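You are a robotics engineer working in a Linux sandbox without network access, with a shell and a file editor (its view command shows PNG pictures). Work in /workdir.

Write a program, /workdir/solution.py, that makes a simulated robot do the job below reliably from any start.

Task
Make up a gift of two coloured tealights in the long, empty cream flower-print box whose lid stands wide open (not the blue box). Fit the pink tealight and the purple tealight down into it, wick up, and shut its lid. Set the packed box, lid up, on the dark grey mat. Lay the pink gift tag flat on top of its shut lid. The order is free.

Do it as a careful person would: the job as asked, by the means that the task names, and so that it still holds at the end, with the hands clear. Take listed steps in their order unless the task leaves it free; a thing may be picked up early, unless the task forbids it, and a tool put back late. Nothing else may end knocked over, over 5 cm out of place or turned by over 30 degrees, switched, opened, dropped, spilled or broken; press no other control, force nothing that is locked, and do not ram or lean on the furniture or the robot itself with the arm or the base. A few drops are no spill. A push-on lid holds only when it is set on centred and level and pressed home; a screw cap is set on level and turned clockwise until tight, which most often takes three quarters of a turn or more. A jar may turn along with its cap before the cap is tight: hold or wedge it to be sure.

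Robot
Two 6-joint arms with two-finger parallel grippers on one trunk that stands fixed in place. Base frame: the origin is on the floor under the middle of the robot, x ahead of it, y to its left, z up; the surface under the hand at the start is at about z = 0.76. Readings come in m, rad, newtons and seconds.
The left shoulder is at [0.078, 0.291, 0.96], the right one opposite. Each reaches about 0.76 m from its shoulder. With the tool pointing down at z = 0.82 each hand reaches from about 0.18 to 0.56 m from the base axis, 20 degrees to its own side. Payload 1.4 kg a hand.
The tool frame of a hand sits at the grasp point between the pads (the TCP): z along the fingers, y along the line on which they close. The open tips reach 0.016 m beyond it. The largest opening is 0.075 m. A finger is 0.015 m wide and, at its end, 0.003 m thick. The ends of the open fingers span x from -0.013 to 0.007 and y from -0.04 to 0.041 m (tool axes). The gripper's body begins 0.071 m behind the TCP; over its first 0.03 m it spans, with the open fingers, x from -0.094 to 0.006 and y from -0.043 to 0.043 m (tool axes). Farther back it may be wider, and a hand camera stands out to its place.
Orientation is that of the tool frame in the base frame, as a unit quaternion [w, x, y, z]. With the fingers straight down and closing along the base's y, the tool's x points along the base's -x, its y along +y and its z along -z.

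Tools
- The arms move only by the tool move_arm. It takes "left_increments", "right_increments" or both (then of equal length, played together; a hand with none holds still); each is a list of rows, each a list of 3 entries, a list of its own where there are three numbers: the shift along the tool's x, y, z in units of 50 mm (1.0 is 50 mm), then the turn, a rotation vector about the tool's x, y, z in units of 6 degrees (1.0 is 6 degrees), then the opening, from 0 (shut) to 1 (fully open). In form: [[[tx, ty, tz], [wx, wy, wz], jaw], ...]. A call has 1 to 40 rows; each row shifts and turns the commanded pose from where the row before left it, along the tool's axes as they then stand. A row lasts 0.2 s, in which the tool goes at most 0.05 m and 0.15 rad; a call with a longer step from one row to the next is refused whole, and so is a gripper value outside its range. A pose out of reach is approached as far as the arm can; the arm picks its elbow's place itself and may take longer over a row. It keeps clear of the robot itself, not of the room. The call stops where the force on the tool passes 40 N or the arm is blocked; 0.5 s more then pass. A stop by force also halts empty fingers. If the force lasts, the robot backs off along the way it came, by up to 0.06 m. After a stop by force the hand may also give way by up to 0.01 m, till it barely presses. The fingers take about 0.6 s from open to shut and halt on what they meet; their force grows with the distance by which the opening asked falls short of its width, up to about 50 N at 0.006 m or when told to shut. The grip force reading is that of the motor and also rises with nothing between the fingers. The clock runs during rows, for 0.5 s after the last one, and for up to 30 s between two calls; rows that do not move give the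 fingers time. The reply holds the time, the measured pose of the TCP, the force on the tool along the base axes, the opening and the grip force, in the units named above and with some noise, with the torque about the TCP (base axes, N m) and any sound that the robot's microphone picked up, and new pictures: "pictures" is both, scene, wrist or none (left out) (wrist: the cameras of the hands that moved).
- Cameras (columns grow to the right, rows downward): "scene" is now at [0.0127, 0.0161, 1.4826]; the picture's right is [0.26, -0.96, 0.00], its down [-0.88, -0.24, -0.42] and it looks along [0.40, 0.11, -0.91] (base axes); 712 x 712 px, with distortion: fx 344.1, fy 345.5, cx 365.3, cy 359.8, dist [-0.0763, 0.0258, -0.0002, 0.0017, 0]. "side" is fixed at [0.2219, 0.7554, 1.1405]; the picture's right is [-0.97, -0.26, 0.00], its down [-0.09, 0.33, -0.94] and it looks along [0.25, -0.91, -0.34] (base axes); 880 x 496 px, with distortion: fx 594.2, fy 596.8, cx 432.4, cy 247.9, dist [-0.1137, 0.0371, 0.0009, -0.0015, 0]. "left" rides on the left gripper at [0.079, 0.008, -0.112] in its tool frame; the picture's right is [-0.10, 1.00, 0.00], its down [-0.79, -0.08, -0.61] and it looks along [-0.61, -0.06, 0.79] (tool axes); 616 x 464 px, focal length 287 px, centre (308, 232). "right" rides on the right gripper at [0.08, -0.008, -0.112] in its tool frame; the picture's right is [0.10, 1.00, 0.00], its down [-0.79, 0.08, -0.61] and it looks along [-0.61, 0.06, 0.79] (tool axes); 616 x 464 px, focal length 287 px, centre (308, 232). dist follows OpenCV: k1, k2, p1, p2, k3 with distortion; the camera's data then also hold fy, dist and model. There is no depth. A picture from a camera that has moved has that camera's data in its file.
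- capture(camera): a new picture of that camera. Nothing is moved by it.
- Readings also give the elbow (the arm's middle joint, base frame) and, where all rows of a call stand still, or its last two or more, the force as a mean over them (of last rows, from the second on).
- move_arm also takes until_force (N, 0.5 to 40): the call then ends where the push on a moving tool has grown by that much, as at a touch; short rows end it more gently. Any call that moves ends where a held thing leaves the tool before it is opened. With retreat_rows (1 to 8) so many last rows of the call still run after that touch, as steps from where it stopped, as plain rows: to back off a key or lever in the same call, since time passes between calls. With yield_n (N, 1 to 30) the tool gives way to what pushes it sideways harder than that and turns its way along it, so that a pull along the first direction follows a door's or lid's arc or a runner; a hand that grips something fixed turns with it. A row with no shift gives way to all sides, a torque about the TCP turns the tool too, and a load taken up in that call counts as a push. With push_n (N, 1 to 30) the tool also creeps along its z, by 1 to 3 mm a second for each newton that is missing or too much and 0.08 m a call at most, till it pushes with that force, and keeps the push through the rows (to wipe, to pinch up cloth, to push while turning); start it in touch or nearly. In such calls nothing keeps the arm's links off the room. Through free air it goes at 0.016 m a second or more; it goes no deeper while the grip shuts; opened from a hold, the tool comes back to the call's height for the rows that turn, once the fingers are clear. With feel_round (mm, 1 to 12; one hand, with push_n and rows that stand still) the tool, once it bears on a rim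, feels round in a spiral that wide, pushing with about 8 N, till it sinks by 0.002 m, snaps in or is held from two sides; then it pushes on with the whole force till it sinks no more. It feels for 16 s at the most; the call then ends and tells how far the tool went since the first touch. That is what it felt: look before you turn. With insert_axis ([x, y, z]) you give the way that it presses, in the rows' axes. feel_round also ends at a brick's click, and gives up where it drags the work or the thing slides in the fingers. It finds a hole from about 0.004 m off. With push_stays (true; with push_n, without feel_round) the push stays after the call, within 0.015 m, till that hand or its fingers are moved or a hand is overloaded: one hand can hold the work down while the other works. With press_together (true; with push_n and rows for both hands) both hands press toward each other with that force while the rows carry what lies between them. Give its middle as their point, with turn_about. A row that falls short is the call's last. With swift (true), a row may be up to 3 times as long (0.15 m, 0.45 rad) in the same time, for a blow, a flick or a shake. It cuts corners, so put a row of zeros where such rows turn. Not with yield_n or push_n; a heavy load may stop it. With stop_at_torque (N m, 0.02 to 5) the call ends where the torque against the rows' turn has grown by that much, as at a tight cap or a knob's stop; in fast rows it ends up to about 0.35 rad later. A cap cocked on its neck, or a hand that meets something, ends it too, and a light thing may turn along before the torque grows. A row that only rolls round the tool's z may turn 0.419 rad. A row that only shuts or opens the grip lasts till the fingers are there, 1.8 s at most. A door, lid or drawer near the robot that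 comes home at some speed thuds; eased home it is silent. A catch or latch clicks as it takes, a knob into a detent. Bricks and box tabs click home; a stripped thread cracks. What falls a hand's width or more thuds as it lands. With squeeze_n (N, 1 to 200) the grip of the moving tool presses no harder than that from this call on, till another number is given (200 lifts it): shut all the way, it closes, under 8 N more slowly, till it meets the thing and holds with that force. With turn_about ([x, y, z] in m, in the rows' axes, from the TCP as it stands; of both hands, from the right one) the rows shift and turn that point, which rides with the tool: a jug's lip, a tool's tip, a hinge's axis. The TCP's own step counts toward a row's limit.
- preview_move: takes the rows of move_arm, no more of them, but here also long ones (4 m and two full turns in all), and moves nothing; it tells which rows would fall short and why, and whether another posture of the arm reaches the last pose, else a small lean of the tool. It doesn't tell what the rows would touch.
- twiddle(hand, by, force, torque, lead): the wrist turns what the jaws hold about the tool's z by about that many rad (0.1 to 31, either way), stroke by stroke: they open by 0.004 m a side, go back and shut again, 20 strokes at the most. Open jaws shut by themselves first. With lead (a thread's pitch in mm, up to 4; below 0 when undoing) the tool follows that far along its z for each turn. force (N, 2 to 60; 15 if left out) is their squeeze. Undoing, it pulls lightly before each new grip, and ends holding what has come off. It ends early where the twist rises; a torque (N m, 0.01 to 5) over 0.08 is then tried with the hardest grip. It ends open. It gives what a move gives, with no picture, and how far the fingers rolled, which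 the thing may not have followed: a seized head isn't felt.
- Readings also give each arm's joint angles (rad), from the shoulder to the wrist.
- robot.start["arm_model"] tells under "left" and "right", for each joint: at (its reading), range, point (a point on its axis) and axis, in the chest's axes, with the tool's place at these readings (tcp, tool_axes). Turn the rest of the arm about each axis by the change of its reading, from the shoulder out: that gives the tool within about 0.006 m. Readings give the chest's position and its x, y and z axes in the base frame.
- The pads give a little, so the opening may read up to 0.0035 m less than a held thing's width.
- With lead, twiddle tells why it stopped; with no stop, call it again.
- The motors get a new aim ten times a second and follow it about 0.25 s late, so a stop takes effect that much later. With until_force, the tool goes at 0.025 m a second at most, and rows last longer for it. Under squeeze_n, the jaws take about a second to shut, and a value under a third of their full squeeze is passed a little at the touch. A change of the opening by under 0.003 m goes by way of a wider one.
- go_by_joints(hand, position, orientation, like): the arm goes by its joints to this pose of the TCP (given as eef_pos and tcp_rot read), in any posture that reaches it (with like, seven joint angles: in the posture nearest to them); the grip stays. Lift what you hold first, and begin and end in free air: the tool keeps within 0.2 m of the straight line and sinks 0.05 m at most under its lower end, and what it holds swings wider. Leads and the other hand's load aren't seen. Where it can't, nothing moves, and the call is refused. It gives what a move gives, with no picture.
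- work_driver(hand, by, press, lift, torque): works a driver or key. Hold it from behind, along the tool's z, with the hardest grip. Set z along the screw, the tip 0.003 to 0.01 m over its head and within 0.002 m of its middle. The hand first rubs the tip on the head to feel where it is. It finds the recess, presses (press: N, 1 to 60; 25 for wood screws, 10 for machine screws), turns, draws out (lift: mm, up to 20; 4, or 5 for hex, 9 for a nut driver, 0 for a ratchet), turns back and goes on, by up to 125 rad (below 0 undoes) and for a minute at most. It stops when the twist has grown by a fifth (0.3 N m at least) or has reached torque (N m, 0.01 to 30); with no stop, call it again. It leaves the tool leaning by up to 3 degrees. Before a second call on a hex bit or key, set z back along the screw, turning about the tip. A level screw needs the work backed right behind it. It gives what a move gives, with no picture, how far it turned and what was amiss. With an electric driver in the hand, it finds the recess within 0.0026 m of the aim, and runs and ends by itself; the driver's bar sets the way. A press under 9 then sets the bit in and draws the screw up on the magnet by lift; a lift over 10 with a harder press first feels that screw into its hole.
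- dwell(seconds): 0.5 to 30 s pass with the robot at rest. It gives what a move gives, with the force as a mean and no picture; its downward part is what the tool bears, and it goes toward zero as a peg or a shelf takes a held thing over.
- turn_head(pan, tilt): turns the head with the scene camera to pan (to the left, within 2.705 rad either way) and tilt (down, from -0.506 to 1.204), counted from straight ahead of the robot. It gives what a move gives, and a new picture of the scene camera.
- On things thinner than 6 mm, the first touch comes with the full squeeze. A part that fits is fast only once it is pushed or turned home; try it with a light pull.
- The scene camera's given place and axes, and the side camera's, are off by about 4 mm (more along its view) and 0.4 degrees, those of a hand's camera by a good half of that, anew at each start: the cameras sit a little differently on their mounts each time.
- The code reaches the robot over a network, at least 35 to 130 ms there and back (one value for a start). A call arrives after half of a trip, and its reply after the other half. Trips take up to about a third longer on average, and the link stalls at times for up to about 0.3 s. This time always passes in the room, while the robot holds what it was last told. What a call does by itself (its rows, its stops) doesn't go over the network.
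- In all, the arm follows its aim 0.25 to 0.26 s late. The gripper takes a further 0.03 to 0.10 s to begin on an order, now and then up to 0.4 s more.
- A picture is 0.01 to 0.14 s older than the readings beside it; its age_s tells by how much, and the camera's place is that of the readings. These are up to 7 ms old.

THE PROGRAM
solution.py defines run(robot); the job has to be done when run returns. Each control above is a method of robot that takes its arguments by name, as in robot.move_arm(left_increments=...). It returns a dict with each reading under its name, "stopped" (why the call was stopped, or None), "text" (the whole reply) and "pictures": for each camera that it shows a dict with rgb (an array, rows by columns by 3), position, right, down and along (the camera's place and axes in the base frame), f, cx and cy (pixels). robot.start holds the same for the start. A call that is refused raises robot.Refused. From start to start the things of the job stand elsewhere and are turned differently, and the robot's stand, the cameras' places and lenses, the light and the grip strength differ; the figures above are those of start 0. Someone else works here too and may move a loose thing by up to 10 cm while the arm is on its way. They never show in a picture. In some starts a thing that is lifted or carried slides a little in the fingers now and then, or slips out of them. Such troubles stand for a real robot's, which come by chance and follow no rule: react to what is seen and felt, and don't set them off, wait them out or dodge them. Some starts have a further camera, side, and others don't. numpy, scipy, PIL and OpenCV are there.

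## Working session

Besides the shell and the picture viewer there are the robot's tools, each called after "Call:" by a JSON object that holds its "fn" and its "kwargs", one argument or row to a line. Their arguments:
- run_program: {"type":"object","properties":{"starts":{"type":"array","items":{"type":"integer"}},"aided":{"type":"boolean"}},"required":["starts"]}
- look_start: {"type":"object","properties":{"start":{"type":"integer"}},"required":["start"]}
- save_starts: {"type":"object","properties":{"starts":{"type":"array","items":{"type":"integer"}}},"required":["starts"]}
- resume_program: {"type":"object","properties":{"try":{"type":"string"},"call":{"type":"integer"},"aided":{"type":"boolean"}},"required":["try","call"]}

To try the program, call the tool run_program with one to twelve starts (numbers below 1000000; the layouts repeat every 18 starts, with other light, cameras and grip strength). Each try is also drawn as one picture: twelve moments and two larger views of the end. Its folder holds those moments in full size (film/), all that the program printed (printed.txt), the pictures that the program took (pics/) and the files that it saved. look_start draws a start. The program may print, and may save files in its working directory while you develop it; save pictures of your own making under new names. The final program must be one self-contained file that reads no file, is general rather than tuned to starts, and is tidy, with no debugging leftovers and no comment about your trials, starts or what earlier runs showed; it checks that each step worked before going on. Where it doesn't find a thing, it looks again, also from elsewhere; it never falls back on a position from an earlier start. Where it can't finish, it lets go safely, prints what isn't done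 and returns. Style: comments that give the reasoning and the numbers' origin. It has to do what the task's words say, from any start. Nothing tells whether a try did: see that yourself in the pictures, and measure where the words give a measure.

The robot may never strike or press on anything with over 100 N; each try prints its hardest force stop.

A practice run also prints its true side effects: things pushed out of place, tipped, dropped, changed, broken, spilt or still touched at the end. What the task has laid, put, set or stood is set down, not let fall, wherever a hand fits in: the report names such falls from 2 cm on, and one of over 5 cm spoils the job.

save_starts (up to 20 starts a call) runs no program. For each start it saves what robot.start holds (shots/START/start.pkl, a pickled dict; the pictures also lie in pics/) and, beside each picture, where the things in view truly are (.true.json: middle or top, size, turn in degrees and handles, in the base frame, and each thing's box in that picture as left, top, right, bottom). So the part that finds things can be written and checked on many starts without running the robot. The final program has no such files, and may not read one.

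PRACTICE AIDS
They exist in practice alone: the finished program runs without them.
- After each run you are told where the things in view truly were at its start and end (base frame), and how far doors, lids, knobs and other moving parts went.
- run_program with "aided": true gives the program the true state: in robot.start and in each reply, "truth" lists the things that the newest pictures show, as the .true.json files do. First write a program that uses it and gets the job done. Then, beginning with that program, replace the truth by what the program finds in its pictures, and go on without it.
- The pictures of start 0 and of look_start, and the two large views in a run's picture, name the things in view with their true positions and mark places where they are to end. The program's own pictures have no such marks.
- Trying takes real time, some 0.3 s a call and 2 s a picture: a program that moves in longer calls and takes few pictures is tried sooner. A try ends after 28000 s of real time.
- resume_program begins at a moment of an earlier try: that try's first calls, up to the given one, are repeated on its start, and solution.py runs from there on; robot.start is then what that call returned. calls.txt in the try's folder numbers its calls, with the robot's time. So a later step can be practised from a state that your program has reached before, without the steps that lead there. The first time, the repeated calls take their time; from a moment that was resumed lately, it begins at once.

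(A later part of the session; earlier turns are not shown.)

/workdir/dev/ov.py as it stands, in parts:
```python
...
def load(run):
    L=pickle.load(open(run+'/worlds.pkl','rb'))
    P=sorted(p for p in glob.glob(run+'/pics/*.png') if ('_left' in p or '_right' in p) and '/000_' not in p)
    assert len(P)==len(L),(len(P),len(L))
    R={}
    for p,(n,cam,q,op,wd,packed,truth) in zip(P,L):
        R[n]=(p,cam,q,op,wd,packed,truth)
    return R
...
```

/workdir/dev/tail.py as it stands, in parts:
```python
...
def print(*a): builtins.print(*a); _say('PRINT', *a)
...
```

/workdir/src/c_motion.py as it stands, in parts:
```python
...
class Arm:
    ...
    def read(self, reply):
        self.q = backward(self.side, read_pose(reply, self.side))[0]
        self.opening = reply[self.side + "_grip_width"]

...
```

Call:
{"fn": "run_program", "kwargs": {
  "starts": [346,400,401,402,403,404,405,406],
  "aided": true
}}

```text
start 346: the program ran to its end; ended at 718 s after 297 calls; force stops 0; side effects: none; picture: runs/057_start346/film.png
truly, at the start (base frame, m): tealight middle [0.469, -0.071, 0.772], turned -54.0 degrees; flowered gift box top [0.485, 0.055, 0.766], turned 99.0 degrees; tealight middle [0.549, 0.249, 0.767], turned -168.0 degrees; flowered gift box lid middle [0.455, 0.05, 0.805], turned to 120.2 degrees (shut 0.0, open 135.0); flowered gift box middle [0.485, 0.055, 0.774], turned 99.0 degrees; piercing mat top [0.31, 0.044, 0.769], turned 76.0 degrees; chipboard tag middle [0.246, -0.11, 0.761], turned 150.0 degrees; piercing mat middle [0.31, 0.044, 0.764], turned 80.0 degrees; ribbon middle [0.55, 0.137, 0.771], its own corners [[0.52, 0.152, 0.776], [0.52, 0.152, 0.767], [0.531, 0.107, 0.767], [0.53, 0.107, 0.776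]], 13% lying open; peach ribbon spool middle [0.552, 0.137, 0.771], turned -90.0 degrees; peach paper sheet middle [0.495, -0.4, 0.76], its own corners [[0.417, -0.298, 0.761], [0.425, -0.508, 0.76], [0.573, -0.502, 0.76], [0.565, -0.293, 0.76]], 100% lying open; chipboard tag middle [0.465, 0.4, 0.761], turned -82.0 degrees; powdered tag middle [0.455, -0.625, 0.761], turned -85.0 degrees; chipboard tag middle [0.54, 0.41, 0.761], turned -96.0 degrees; paper piercer middle [0.582, 0.034, 0.77], turned -64.0 degrees; grid pad middle [0.57, 0.002, 0.762], turned -90.0 degrees
truly, at the end (base frame, m): tealight middle [0.286, 0.061, 0.777], turned 47.0 degrees; flowered gift box top [0.312, 0.044, 0.77], turned -31.0 degrees; tealight middle [0.354, 0.02, 0.777], turned 69.0 degrees; flowered gift box lid middle [0.328, 0.071, 0.808], turned to 125.4 degrees (shut 0.0, open 135.0); flowered gift box middle [0.312, 0.044, 0.778], turned -31.0 degrees; piercing mat top [0.31, 0.044, 0.769], turned 76.0 degrees; chipboard tag middle [0.246, -0.11, 0.761], turned 150.0 degrees; powdered tag middle [0.455, -0.625, 0.761], turned -85.0 degrees; chipboard tag middle [0.465, 0.4, 0.761], turned -82.0 degrees; score board middle [0.5, 0.604, 0.767], turned -90.0 degrees; peach paper sheet middle [0.495, -0.4, 0.76], its own corners [[0.417, -0.298, 0.761], [0.425, -0.508, 0.76], [0.573, -0.502, 0.76], [0.565, -0.293, 0.76]], 100% lying open
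truly, parts that move: flowered gift box lid turns from 0 (shut) to 135 (open) degrees: 120.2 at the start, 120.2 to 131.7 on the way, 125.4 at the end; press crank turns from 0 (shut) to 360 (open) degrees: -0 at the start, -0 to -0 on the way, -0 at the end
FAULT box 32 49
Looking afresh: let go on purpose
FAULT pink 4 15
Looking afresh: let go on purpose
FAULT purple 39 50
Looking afresh: let go on purpose
Looking afresh: not found: purple
Looking afresh: not found: purple
Looking afresh: not found: purple
Looking afresh: not found: purple
Looking afresh: not found: purple
Looking afresh: not found: purple
Not done: finding the purple

start 400: the program ran to its end; ended at 460 s after 127 calls; force stops 0; side effects: gift box tipped; picture: runs/057_start400/film.png
truly, at the start (base frame, m): tealight middle [0.469, -0.071, 0.772], turned -54.0 degrees; flowered gift box top [0.485, 0.055, 0.766], turned 99.0 degrees; tealight middle [0.549, 0.249, 0.767], turned -168.0 degrees; flowered gift box lid middle [0.455, 0.05, 0.805], turned to 120.2 degrees (shut 0.0, open 135.0); flowered gift box middle [0.485, 0.055, 0.774], turned 99.0 degrees; piercing mat top [0.31, 0.044, 0.769], turned 77.0 degrees; chipboard tag middle [0.246, -0.11, 0.761], turned 150.0 degrees; piercing mat middle [0.31, 0.044, 0.764], turned 80.0 degrees; peach paper sheet middle [0.495, -0.4, 0.76], its own corners [[0.417, -0.298, 0.761], [0.425, -0.508, 0.76], [0.573, -0.502, 0.76], [0.565, -0.292, 0.76]], 100% lying open; powdered tag middle [0.455, -0.625, 0.761], turned -85.0 degrees; ribbon middle [0.55, 0.137, 0.771], its own corners [[0.52, 0.152, 0.776], [0.52, 0.152, 0.767], [0.531, 0.107, 0.767], [0.53, 0.107, 0.776]], 13% lying open; peach ribbon spool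 middle [0.552, 0.137, 0.771], turned -90.0 degrees; chipboard tag middle [0.465, 0.4, 0.761], turned -82.0 degrees; grid pad middle [0.57, 0.002, 0.762], turned -90.0 degrees; paper piercer middle [0.582, 0.034, 0.77], turned -64.0 degrees; rubber stamp middle [0.63, -0.44, 0.773], turned -80.0 degrees
truly, at the end (base frame, m): tealight middle [0.354, 0.018, 0.777], turned -54.0 degrees; flowered gift box top [0.295, 0.014, 0.789], turned -29.0 degrees; tealight middle [0.549, 0.249, 0.767], turned -168.0 degrees; flowered gift box lid middle [0.315, 0.051, 0.77], turned to 90.0 degrees (shut 0.0, open 135.0); flowered gift box middle [0.299, 0.022, 0.789], turned -29.0 degrees; piercing mat top [0.31, 0.044, 0.769], turned 77.0 degrees; chipboard tag middle [0.246, -0.11, 0.761], turned 150.0 degrees; powdered tag middle [0.455, -0.625, 0.761], turned -85.0 degrees; chipboard tag middle [0.465, 0.4, 0.761], turned -82.0 degrees; score board middle [0.5, 0.604, 0.767], turned -90.0 degrees; peach paper sheet middle [0.495, -0.4, 0.76], its own corners [[0.417, -0.298, 0.761], [0.425, -0.508, 0.76], [0.573, -0.502, 0.76], [0.565, -0.292, 0.76]], 100% lying open
truly, parts that move: flowered gift box lid turns from 0 (shut) to 135 (open) degrees: 120.2 at the start, 90 to 135 on the way, 90 at the end
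FAULT box 16 55
Looking afresh: let go on purpose
Looking afresh: the box is not where it was
FAULT pink 13 15
Looking afresh: let go on purpose
Looking afresh: the box is not where it was
Looking afresh: the box is not where it was
Looking afresh: the box is not where it was
Looking afresh: the box is not where it was
Looking afresh: the box is not where it was
Looking afresh: the box is not where it was
Not done: finding the pink

start 401: the program ran to its end; ended at 643 s after 245 calls; force stops 0; side effects: none; picture: runs/057_start401/film.png
truly, at the start (base frame, m): tealight middle [0.505, -0.063, 0.772], turned -91.0 degrees; flowered gift box top [0.535, 0.055, 0.766], turned 99.0 degrees; tealight middle [0.564, 0.304, 0.767], turned 171.0 degrees; flowered gift box lid middle [0.505, 0.05, 0.805], turned to 120.2 degrees (shut 0.0, open 135.0); flowered gift box middle [0.535, 0.055, 0.774], turned 99.0 degrees; piercing mat top [0.288, 0.065, 0.769], turned 13.0 degrees; chipboard tag middle [0.259, -0.065, 0.761], turned 104.0 degrees; piercing mat middle [0.288, 0.065, 0.764], turned 17.0 degrees; ribbon middle [0.6, 0.137, 0.771], its own corners [[0.57, 0.152, 0.776], [0.57, 0.152, 0.767], [0.581, 0.107, 0.767], [0.58, 0.107, 0.776]], 13% lying open; peach ribbon spool middle [0.602, 0.137, 0.771], turned -90.0 degrees; chipboard tag middle [0.515, 0.4, 0.761], turned -82.0 degrees; peach paper sheet middle [0.545, -0.4, 0.76], its own corners [[0.467, -0.298, 0.761], [0.475, -0.508, 0.76], [0.623, -0.502, 0.76], [0.615, -0.292, 0.76]], 100% lying open; powdered tag middle [0.505, -0.625, 0.761], turned -85.0 degrees; chipboard tag middle [0.59, 0.41, 0.761], turned -96.0 degrees; paper piercer middle [0.632, 0.034, 0.77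], turned -64.0 degrees; grid pad middle [0.62, 0.002, 0.762], turned -90.0 degrees
truly, at the end (base frame, m): tealight middle [0.386, 0.085, 0.767], turned -43.0 degrees; flowered gift box top [0.287, 0.064, 0.77], turned -45.0 degrees; tealight middle [0.564, 0.304, 0.767], turned 171.0 degrees; flowered gift box lid middle [0.309, 0.086, 0.808], turned to 124.2 degrees (shut 0.0, open 135.0); flowered gift box middle [0.287, 0.064, 0.778], turned -45.0 degrees; piercing mat top [0.288, 0.065, 0.769], turned 14.0 degrees; chipboard tag middle [0.259, -0.065, 0.761], turned 104.0 degrees; powdered tag middle [0.505, -0.625, 0.761], turned -85.0 degrees; chipboard tag middle [0.515, 0.4, 0.761], turned -82.0 degrees
truly, parts that move: flowered gift box lid turns from 0 (shut) to 135 (open) degrees: 120.2 at the start, 119.8 to 124.2 on the way, 124.2 at the end; press crank turns from 0 (shut) to 360 (open) degrees: -0 at the start, -0 to -0 on the way, -0 at the end
FAULT box 55 55
Looking afresh: let go on purpose
FAULT pink 16 25
Looking afresh: let go on purpose
Looking afresh: not found: pink
Looking afresh: not found: pink
Looking afresh: not found: pink
Looking afresh: the pink is not where it was
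Looking afresh: no hand can bring the pink to its place
Looking afresh: no hand can bring the pink to its place
Not done: packing the pink tealight; packing the purple tealight; shutting the lid; laying the tag on the lid

start 402: the program ran to its end; ended at 358 s after 83 calls; force stops 0; side effects: gift box tipped; picture: runs/057_start402/film.png
truly, at the start (base frame, m): tealight middle [0.536, -0.114, 0.772], turned 169.0 degrees; flowered gift box top [0.535, 0.005, 0.766], turned 99.0 degrees; tealight middle [0.485, 0.218, 0.767], turned 173.0 degrees; flowered gift box lid middle [0.505, 0.0, 0.805], turned to 120.2 degrees (shut 0.0, open 135.0); flowered gift box middle [0.535, 0.005, 0.774], turned 99.0 degrees; piercing mat top [0.29, 0.095, 0.769], turned -166.0 degrees; chipboard tag middle [0.308, -0.238, 0.761], turned 10.0 degrees; piercing mat middle [0.29, 0.095, 0.764], turned -162.0 degrees; peach paper sheet middle [0.545, -0.45, 0.76], its own corners [[0.467, -0.348, 0.761], [0.475, -0.558, 0.76], [0.623, -0.552, 0.76], [0.615, -0.342, 0.76]], 100% lying open; ribbon middle [0.6, 0.087, 0.771], its own corners [[0.57, 0.102, 0.776], [0.57, 0.102, 0.767], [0.581, 0.057, 0.767], [0.58, 0.057, 0.776]], 13% lying open; peach ribbon spool middle [0.602, 0.087, 0.771], turned -90.0 degrees; chipboard tag middle [0.515, 0.35, 0.761], turned -82.0 degrees; chipboard tag middle [0.59, 0.36, 0.761], turned -96.0 degrees; grid pad middle [0.62, -0.048, 0.762], turned -90.0 degrees; paper piercer middle [0.632, -0.016, 0.77], turned -64.0 degrees; bone folder middle [0.579, -0.156, 0.768], turned -148.0 degrees
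truly, at the end (base frame, m): tealight middle [0.536, -0.114, 0.772], turned 169.0 degrees; flowered gift box top [0.421, 0.017, 0.779], turned 66.0 degrees; tealight middle [0.485, 0.218, 0.767], turned 173.0 degrees; flowered gift box lid middle [0.38, 0.036, 0.763], turned to 108.6 degrees (shut 0.0, open 135.0); flowered gift box middle [0.413, 0.021, 0.781], turned 66.0 degrees; piercing mat top [0.29, 0.095, 0.769], turned -166.0 degrees; chipboard tag middle [0.308, -0.238, 0.761], turned 10.0 degrees; powdered tag middle [0.505, -0.675, 0.761], turned -85.0 degrees; peach paper sheet middle [0.545, -0.45, 0.76], its own corners [[0.467, -0.348, 0.761], [0.475, -0.558, 0.76], [0.623, -0.552, 0.76], [0.615, -0.342, 0.76]], 100% lying open
truly, parts that move: flowered gift box lid turns from 0 (shut) to 135 (open) degrees: 120.2 at the start, 108.6 to 120.5 on the way, 108.6 at the end
FAULT box 14 59
Looking afresh: let go on purpose
Looking afresh: the box is not where it was
Looking afresh: the box is not where it was
Looking afresh: the box is not where it was
Looking afresh: the box is not where it was
Looking afresh: the box is not where it was
Looking afresh: the box is not where it was
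Not done: bringing the open box within reach; packing the pink tealight; packing the purple tealight; shutting the lid; setting the box on the mat; laying the tag on the lid

start 403: the program ran to its end; ended at 343 s after 86 calls; force stops 0; side effects: gift box tipped; picture: runs/057_start403/film.png
truly, at the start (base frame, m): tealight middle [0.505, -0.065, 0.772], turned 175.0 degrees; flowered gift box top [0.485, 0.055, 0.766], turned 99.0 degrees; tealight middle [0.5, 0.253, 0.767], turned 160.0 degrees; flowered gift box lid middle [0.455, 0.05, 0.805], turned to 120.2 degrees (shut 0.0, open 135.0); flowered gift box middle [0.485, 0.055, 0.774], turned 99.0 degrees; piercing mat top [0.299, 0.052, 0.769], turned -159.0 degrees; chipboard tag middle [0.249, -0.162, 0.761], turned 99.0 degrees; piercing mat middle [0.299, 0.052, 0.764], turned -155.0 degrees; peach paper sheet middle [0.495, -0.4, 0.76], its own corners [[0.417, -0.298, 0.761], [0.425, -0.508, 0.76], [0.573, -0.502, 0.76], [0.565, -0.293, 0.76]], 100% lying open; ribbon middle [0.55, 0.137, 0.771], its own corners [[0.52, 0.152, 0.776], [0.52, 0.152, 0.767], [0.531, 0.107, 0.767], [0.53, 0.107, 0.776]], 13% lying open; peach ribbon spool middle [0.552, 0.137, 0.771], turned -90.0 degrees; powdered tag middle [0.455, -0.625, 0.761], turned -85.0 degrees; grid pad middle [0.57, 0.002, 0.762], turned -90.0 degrees; paper piercer middle [0.582, 0.034, 0.77], turned -64.0 degrees; bone folder middle [0.529, -0.107, 0.768], turned -148.0 degrees; chipboard tag middle [0.465, 0.4, 0.761], turned -82.0 degrees
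truly, at the end (base frame, m): tealight middle [0.505, -0.065, 0.772], turned 175.0 degrees; flowered gift box top [0.355, 0.054, 0.788], turned 42.0 degrees; tealight middle [0.5, 0.253, 0.767], turned 160.0 degrees; flowered gift box lid middle [0.324, 0.089, 0.773], turned to 120.0 degrees (shut 0.0, open 135.0); flowered gift box middle [0.35, 0.061, 0.791], turned 42.0 degrees; piercing mat top [0.299, 0.052, 0.769], turned -159.0 degrees; chipboard tag middle [0.249, -0.162, 0.761], turned 99.0 degrees; powdered tag middle [0.455, -0.625, 0.761], turned -85.0 degrees; score board middle [0.5, 0.604, 0.767], turned -90.0 degrees; chipboard tag middle [0.465, 0.4, 0.761], turned -82.0 degrees; peach paper sheet middle [0.495, -0.4, 0.76], its own corners [[0.417, -0.298, 0.761], [0.425, -0.508, 0.76], [0.573, -0.502, 0.76], [0.565, -0.293, 0.76]], 100% lying open
truly, parts that move: flowered gift box lid turns from 0 (shut) to 135 (open) degrees: 120.2 at the start, 120 to 120.8 on the way, 120 at the end
FAULT box 21 55
Looking afresh: let go on purpose
Looking afresh: the box is not where it was
Looking afresh: the box is not where it was
Looking afresh: the box is not where it was
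Looking afresh: the box is not where it was
Looking afresh: the box is not where it was
Looking afresh: the box is not where it was
Not done: bringing the open box within reach; packing the pink tealight; packing the purple tealight; shutting the lid; setting the box on the mat; laying the tag on the lid

start 404: the program ran to its end; ended at 594 s after 258 calls; force stops 0; side effects: none; picture: runs/057_start404/film.png
truly, at the start (base frame, m): tealight middle [0.449, 0.195, 0.772], turned -36.0 degrees; flowered gift box top [0.375, 0.311, 0.766], turned 144.0 degrees; tealight middle [0.249, 0.53, 0.767], turned 150.0 degrees; flowered gift box lid middle [0.357, 0.287, 0.805], turned to 120.2 degrees (shut 0.0, open 135.0); flowered gift box middle [0.375, 0.311, 0.774], turned 144.0 degrees; piercing mat top [0.201, 0.125, 0.769], turned 57.0 degrees; chipboard tag middle [0.302, -0.046, 0.761], turned -17.0 degrees; ribbon middle [0.362, 0.415, 0.771], its own corners [[0.331, 0.405, 0.776], [0.331, 0.405, 0.767], [0.37, 0.38, 0.767], [0.37, 0.38, 0.776]], 13% lying open; peach ribbon spool middle [0.363, 0.417, 0.771], turned -45.0 degrees; piercing mat middle [0.201, 0.125, 0.764], turned 61.0 degrees; paper piercer middle [0.458, 0.365, 0.77], turned -19.0 degrees; grid pad middle [0.472, 0.334, 0.762], turned -45.0 degrees; bone folder middle [0.52, 0.228, 0.768], turned -103.0 degrees; finished gift middle [0.557, 0.357, 0.782], turned -87.0 degrees; bead pot lid middle [0.355, 0.578, 0.784], turned -45.0 degrees; bead pot middle [0.357, 0.58, 0.773], turned -45.0 degrees
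truly, at the end (base frame, m): tealight middle [0.434, 0.094, 0.778], turned -160.0 degrees; flowered gift box top [0.396, 0.08, 0.761], turned 151.0 degrees; tealight middle [0.249, 0.53, 0.767], turned 150.0 degrees; flowered gift box lid middle [0.38, 0.052, 0.798], turned to 127.2 degrees (shut 0.0, open 135.0); flowered gift box middle [0.396, 0.08, 0.769], turned 151.0 degrees; piercing mat top [0.201, 0.125, 0.769], turned 57.0 degrees; chipboard tag middle [0.302, -0.046, 0.761], turned -17.0 degrees; chipboard tag middle [0.116, 0.541, 0.761], turned -37.0 degrees; chipboard tag middle [0.162, 0.601, 0.761], turned -51.0 degrees; bead pot lid middle [0.355, 0.578, 0.784], turned -45.0 degrees; chipboard tag middle [0.148, 0.757, 0.761], turned -49.0 degrees; score board middle [-0.003, 0.71, 0.767], turned -45.0 degrees; bead pot middle [0.357, 0.58, 0.773], turned -45.0 degrees; peach ribbon spool middle [0.363, 0.417, 0.771], turned -45.0 degrees; ribbon middle [0.362, 0.415, 0.771], its own corners [[0.331, 0.405, 0.776], [0.331, 0.405, 0.767], [0.37, 0.38, 0.767], [0.37, 0.38, 0.776]], 13% lying open; punch lever middle [0.387, 0.791, 0.834], turned to -0.0 degrees (shut 0.0, open 20.0)
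truly, parts that move: flowered gift box lid turns from 0 (shut) to 135 (open) degrees: 120.2 at the start, 120.2 to 127.2 on the way, 127.2 at the end; punch lever turns from 0 (shut) to 20 (open) degrees: -0 at the start, -0 to -0 on the way, -0 at the end
FAULT box 5 25
Looking afresh: let go on purpose
FAULT pink 34 34
Looking afresh: let go on purpose
Looking afresh: not found: pink
Looking afresh: not found: pink
Looking afresh: not found: pink
Looking afresh: not found: pink
Looking afresh: not found: pink
Looking afresh: not found: pink
Not done: finding the pink

start 405: the program ran to its end; ended at 409 s after 152 calls; force stops 0; side effects: none; picture: runs/057_start405/film.png
truly, at the start (base frame, m): tealight middle [0.551, -0.133, 0.772], turned -30.0 degrees; flowered gift box top [0.558, -0.012, 0.766], turned 90.0 degrees; tealight middle [0.496, 0.157, 0.767], turned 58.0 degrees; flowered gift box lid middle [0.528, -0.012, 0.805], turned to 120.9 degrees (shut 0.0, open 135.0); flowered gift box middle [0.558, -0.012, 0.774], turned 90.0 degrees; piercing mat top [0.383, -0.039, 0.769], turned -90.0 degrees; chipboard tag middle [0.422, -0.205, 0.761], turned 17.0 degrees; piercing mat middle [0.383, -0.039, 0.764], turned -86.0 degrees; bone folder middle [0.629, -0.157, 0.768], turned -148.0 degrees; ball stylus middle [0.659, -0.182, 0.77], turned -164.0 degrees; grid pad middle [0.67, -0.048, 0.762], turned -90.0 degrees; peach paper sheet middle [0.595, -0.45, 0.76], its own corners [[0.517, -0.348, 0.761], [0.525, -0.558, 0.76], [0.673, -0.552, 0.76], [0.665, -0.343, 0.76]], 100% lying open; tape runner middle [0.735, -0.228, 0.773], turned 6.0 degrees; paper piercer middle [0.682, -0.016, 0.77], turned -64.0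 degrees
truly, at the end (base frame, m): tealight middle [0.418, -0.02, 0.777], turned -123.0 degrees; flowered gift box top [0.383, -0.037, 0.77], turned -152.0 degrees; tealight middle [0.354, -0.052, 0.777], turned 129.0 degrees; flowered gift box lid middle [0.382, -0.035, 0.788], turned to -0.0 degrees (shut 0.0, open 135.0); flowered gift box middle [0.383, -0.037, 0.778], turned -152.0 degrees; piercing mat top [0.383, -0.039, 0.769], turned -89.0 degrees; chipboard tag middle [0.384, -0.036, 0.79], turned 29.0 degrees
truly, parts that move: flowered gift box lid turns from 0 (shut) to 135 (open) degrees: 120.9 at the start, -0 to 128.4 on the way, -0 at the end
FAULT box 50 50
Looking afresh: let go on purpose
FAULT pink 53 54
Looking afresh: let go on purpose
FAULT purple 8 15
Looking afresh: let go on purpose
The gift is made up.

start 406: the program ran to its end; ended at 650 s after 271 calls; force stops 0; side effects: none; picture: runs/057_start406/film.png
truly, at the start (base frame, m): tealight middle [0.505, -0.08, 0.772], turned -81.0 degrees; flowered gift box top [0.535, 0.055, 0.766], turned 99.0 degrees; tealight middle [0.628, 0.331, 0.767], turned 129.0 degrees; flowered gift box lid middle [0.505, 0.05, 0.805], turned to 120.2 degrees (shut 0.0, open 135.0); flowered gift box middle [0.535, 0.055, 0.774], turned 99.0 degrees; piercing mat top [0.312, 0.04, 0.769], turned 88.0 degrees; chipboard tag middle [0.413, -0.183, 0.761], turned -10.0 degrees; piercing mat middle [0.312, 0.04, 0.764], turned 92.0 degrees; peach paper sheet middle [0.545, -0.4, 0.76], its own corners [[0.467, -0.298, 0.761], [0.475, -0.508, 0.76], [0.623, -0.502, 0.76], [0.615, -0.293, 0.76]], 100% lying open; powdered tag middle [0.505, -0.625, 0.761], turned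 -85.0 degrees; ribbon middle [0.6, 0.137, 0.771], its own corners [[0.57, 0.152, 0.776], [0.57, 0.152, 0.767], [0.581, 0.107, 0.767], [0.58, 0.107, 0.776]], 13% lying open; peach ribbon spool middle [0.602, 0.137, 0.771], turned -90.0 degrees; chipboard tag middle [0.515, 0.4, 0.761], turned -82.0 degrees; grid pad middle [0.62, 0.002, 0.762], turned -90.0 degrees; paper piercer middle [0.632, 0.034, 0.77], turned -64.0 degrees; bone folder middle [0.579, -0.107, 0.768], turned -148.0 degrees
truly, at the end (base frame, m): tealight middle [0.539, 0.015, 0.772], turned -30.0 degrees; flowered gift box top [0.313, 0.04, 0.77], turned -30.0 degrees; tealight middle [0.628, 0.331, 0.767], turned 129.0 degrees; flowered gift box lid middle [0.331, 0.07, 0.805], turned to 134.7 degrees (shut 0.0, open 135.0); flowered gift box middle [0.313, 0.04, 0.778], turned -30.0 degrees; piercing mat top [0.312, 0.04, 0.769], turned 88.0 degrees; chipboard tag middle [0.413, -0.183, 0.761], turned -10.0 degrees; powdered tag middle [0.505, -0.625, 0.761], turned -85.0 degrees; chipboard tag middle [0.515, 0.4, 0.761], turned -82.0 degrees; score board middle [0.55, 0.604, 0.767], turned -90.0 degrees
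truly, parts that move: flowered gift box lid turns from 0 (shut) to 135 (open) degrees: 120.2 at the start, 120.2 to 135 on the way, 134.7 at the end; press crank turns from 0 (shut) to 360 (open) degrees: -0 at the start, -0 to -0 on the way, -0 at the end
FAULT box 46 53
Looking afresh: let go on purpose
Looking afresh: the pink is not where it was
FAULT pink 16 27
Looking afresh: let go on purpose
Looking afresh: not found: pink
Looking afresh: not found: pink
Looking afresh: not found: pink
Looking afresh: not found: pink
Looking afresh: not found: pink
Looking afresh: not found: pink
Not done: finding the pink
```

```bash
cd /workdir; for s in 346 400 401 402 403 404 406; do echo $s $(ls runs/057_start$s/film | tr '\n' ' '); done; cat dev/mont.py; ls runs/057_start401/pics | head -80 | tr '\n' ' '
```

```text
346 00_0s.png 01_57s.png 02_155s.png 03_224s.png 04_345s.png 05_416s.png 06_461s.png 07_522s.png 08_589s.png 09_626s.png 10_660s.png 11_718s.png
400 00_0s.png 01_31s.png 02_71s.png 03_100s.png 04_130s.png 05_150s.png 06_200s.png 07_242s.png 08_282s.png 09_307s.png 10_404s.png 11_460s.png
401 00_0s.png 01_63s.png 02_162s.png 03_245s.png 04_318s.png 05_383s.png 06_447s.png 07_508s.png 08_565s.png 09_601s.png 10_626s.png 11_643s.png
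402 00_0s.png 01_30s.png 02_55s.png 03_89s.png 04_104s.png 05_136s.png 06_154s.png 07_183s.png 08_220s.png 09_264s.png 10_296s.png 11_358s.png
403 00_0s.png 01_31s.png 02_55s.png 03_88s.png 04_104s.png 05_129s.png 06_148s.png 07_174s.png 08_215s.png 09_279s.png 10_302s.png 11_343s.png
404 00_0s.png 01_74s.png 02_135s.png 03_207s.png 04_271s.png 05_336s.png 06_381s.png 07_408s.png 08_468s.png 09_502s.png 10_535s.png 11_594s.png
406 00_0s.png 01_60s.png 02_120s.png 03_227s.png 04_277s.png 05_347s.png 06_395s.png 07_457s.png 08_491s.png 09_528s.png 10_590s.png 11_650s.png
import cv2,sys,numpy as np
out,cols,scale=sys.argv[1],int(sys.argv[2]),float(sys.argv[3])
ims=[]
for f in sys.argv[4:]:
    i=cv2.imread(f);i=cv2.resize(i,None,fx=scale,fy=scale,interpolation=cv2.INTER_AREA if scale<1 else cv2.INTER_CUBIC)
    cv2.putText(i,f.split('/')[-1][:-4],(3,12),0,0.45,(0,255,255),1);ims.append(i)
H=max(i.shape[0] for i in ims);W=max(i.shape[1] for i in ims)
R=(len(ims)+cols-1)//cols
M=np.zeros((H*R,W*cols,3),np.uint8)
for k,i in enumerate(ims): M[k//cols*H:k//cols*H+i.shape[0],k%cols*W:k%cols*W+i.shape[1]]=i
cv2.imwrite(out,M)
000_left.json 000_left.png 000_right.json 000_right.png 000_scene.json 000_scene.png 000_side.json 000_side.png 005_scene.json 005_scene.png 009_left.json 009_left.png 013_left.json 013_left.png 016_left.json 016_left.png 023_right.json 023_right.png 027_right.json 027_right.png 030_right.json 030_right.png 033_scene.json 033_scene.png 036_left.json 036_left.png 038_left.json 038_left.png 044_left.json 044_left.png 056_scene.json 056_scene.png 060_left.json 060_left.png 062_left.json 062_left.png 069_left.json 069_left.png 072_left.json 072_left.png 074_left.json 074_left.png 084_scene.json 084_scene.png 086_right.json 086_right.png 088_right.json 088_right.png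 095_right.json 095_right.png 104_scene.json 104_scene.png 105_scene.json 105_scene.png 106_scene.json 106_scene.png 107_scene.json 107_scene.png 108_scene.json 108_scene.png 110_left.json 110_left.png 112_left.json 112_left.png 114_left.json 114_left.png 117_left.json 117_left.png 119_left.json 119_left.png 121_left.json 121_left.png 125_right.json 125_right.png 127_right.json 127_right.png 129_right.json 129_right.png 131_right.json 131_right.png 
```

```bash
cd /workdir && cat > /tmp/m.py <<'EOF'
import cv2,glob,json,numpy as np,sys
P={346:(0.286,0.061),400:(0.31,0.03),401:(0.386,0.085),402:(0.41,0.02),403:(0.35,0.06),404:(0.434,0.094),406:(0.539,0.015)}
ims=[]
for s,(x,y) in P.items():
    fs=sorted(glob.glob(f'runs/057_start{s}/pics/*_scene.png'))
    f=fs[-1]
    j=json.load(open(f[:-4]+'.json'))
    d=np.array([x,y,0.775])-np.array(j['position'])
    u=j['cx']+j['f']*d@j['right']/(d@j['along']); v=j['cy']+j['f']*d@j['down']/(d@j['along'])
    im=cv2.imread(f)
    c=im[int(v)-45:int(v)+45,int(u)-55:int(u)+55]
    c=cv2.resize(c,None,fx=3.5,fy=3.5,interpolation=cv2.INTER_CUBIC)
    cv2.putText(c,str(s),(3,14),0,0.5,(0,0,255),1); ims.append(c)
ims.append(ims[0]*0)
cv2.imwrite('v/m.png',np.vstack([np.hstack(ims[:4]),np.hstack(ims[4:])]))
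EOF
python3 /tmp/m.py
```

```text
(no output)
```

View /workdir/v/m.png

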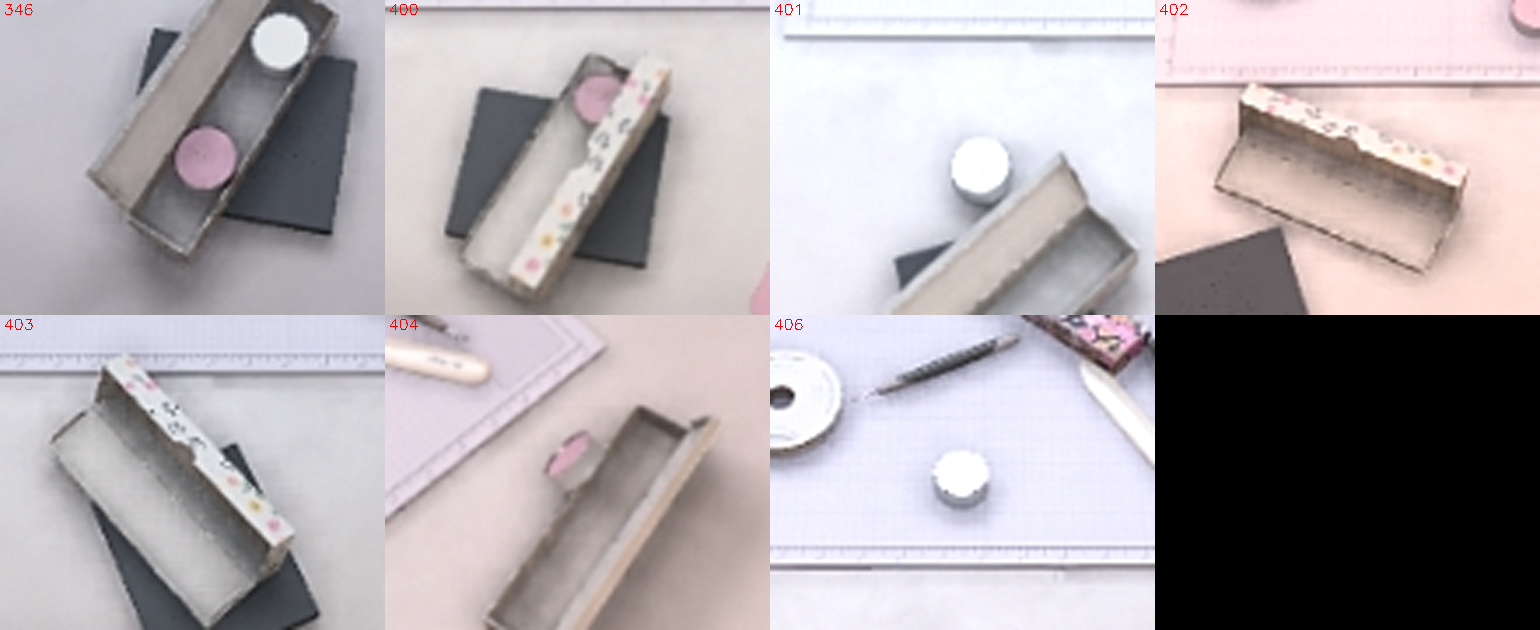

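```bash
cd /workdir && cat > /tmp/s.py <<'EOF'
import glob,re,collections
C=collections.Counter(); N=collections.Counter(); runs=0
for f in sorted(glob.glob('runs/*/out.txt')):
    L=open(f).read().split('\n'); cur=None; stage=None; runs+=1
    for k,l in enumerate(L):
        m=re.match(r'== (take|put) (\w+) (\w+)',l)
        if m:
            cur=m[3]; stage=m[1]
            if stage=='take': N[cur]+=1
        if l.startswith('   !!') and 'left the tool' in l:
            C[cur,stage]+=1
            print(f.split('/')[1],cur,stage,l[:200])
        if 'is not seen in the hand' in l: print(f.split('/')[1],cur,stage,l[:200])
print(runs,N,C)
EOF
python3 /tmp/s.py
```

```text
018_start4 pink take PRINT Starting afresh: the pink is not seen in the hand
018_start4 pink put PRINT Starting afresh: the pink is not seen in the hand
019_start4 pink take PRINT Looking afresh: the pink is not seen in the hand
019_start4 pink put PRINT Looking afresh: the pink is not seen in the hand
019_start4 pink put PRINT Looking afresh: the pink is not seen in the hand
019_start4 pink put PRINT Looking afresh: the pink is not seen in the hand
023_start8 box put PRINT Looking afresh: the box is not seen in the hand
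023_start8 box put PRINT Looking afresh: the box is not seen in the hand
025_start1 tag take    !! 121 None stopped in row 1 (right hand): the held thing left the tool; the commanded pose is now the measured one
025_start3 tag put    !! 166 None stopped in row 8 (right hand): the held thing left the tool; the commanded pose is now the measured one
027_start3 tag put    !! 109 None stopped in row 16 (right hand): the held thing left the tool; the commanded pose is now the measured one
028_start15 purple put PRINT Looking afresh: the purple is not seen in the hand
030_start6 box take PRINT Looking afresh: the box is not seen in the hand
032_start37 tag put    !! 126 None stopped in row 23 (left hand): the held thing left the tool; the commanded pose is now the measured one
032_start37 tag put    !! 140 None stopped in row 12 (left hand): the held thing left the tool; the commanded pose is now the measured one
032_start42 tag put    !! 103 None stopped in row 12 (right hand): the held thing left the tool; the commanded pose is now the measured one
041_start5 tag take PRINT Looking afresh: the tag is not seen in the hand
041_start9 box put PRINT Looking afresh: the box is not seen in the hand
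046_start308 box put PRINT Looking afresh: the box is not seen in the hand
046_start308 box put PRINT Looking afresh: the box is not seen in the hand
046_start308 box put PRINT Looking afresh: the box is not seen in the hand
046_start308 box put PRINT Looking afresh: the box is not seen in the hand
046_start309 tag put    !! 107 None stopped in row 40 (right hand): the held thing left the tool; the commanded pose is now the measured one
046_start309 tag put    !! 122 None stopped in row 19 (left hand): the held thing left the tool; the commanded pose is now the measured one
046_start9 tag take    !! 107 None stopped in row 1 (right hand): the held thing left the tool; the commanded pose is now the measured one
047_start309 tag put    !! 33 None stopped in row 40 (left hand): the held thing left the tool; the commanded pose is now the measured one
048_start320 tag put    !! 108 None stopped in row 15 (right hand): the held thing left the tool; the commanded pose is now the measured one
048_start320 tag put    !! 122 None stopped in row 20 (left hand): the held thing left the tool; the commanded pose is now the measured one
049_start325 tag put    !! 106 None stopped in row 8 (right hand): the held thing left the tool; the commanded pose is now the measured one
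049_start325 tag put    !! 138 None stopped in row 22 (left hand): the held thing left the tool; the commanded pose is now the measured one
049_start326 tag put    !! 106 None stopped in row 15 (right hand): the held thing left the tool; the commanded pose is now the measured one
050_start324 tag take    !! 101 None stopped in row 5 (right hand): the held thing left the tool; the commanded pose is now the measured one
050_start337 tag put    !! 112 None stopped in row 5 (right hand): the held thing left the tool; the commanded pose is now the measured one
050_start340 tag put    !! 109 None stopped in row 27 (right hand): the held thing left the tool; the commanded pose is now the measured one
050_start343 tag put    !! 109 None stopped in row 11 (right hand): the held thing left the tool; the commanded pose is now the measured one
056_start344 tag take    !! 103 None stopped in row 5 (right hand): the held thing left the tool; the commanded pose is now the measured one
056_start346 box put    !! 33 None stopped in row 3 (left hand): the held thing left the tool; the commanded pose is now the measured one
056_start349 tag take    !! 109 None stopped in row 5 (right hand): the held thing left the tool; the commanded pose is now the measured one
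056_start349 tag put    !! 122 None stopped in row 23 (right hand): the held thing left the tool; the commanded pose is now the measured one
056_start349 tag put    !! 154 None stopped in row 18 (left hand): the held thing left the tool; the commanded pose is now the measured one
168 Counter({'box': 187, 'tag': 173, 'pink': 167, 'purple': 126}) Counter({('tag', 'put'): 18, ('tag', 'take'): 5, ('box', 'put'): 1})
```

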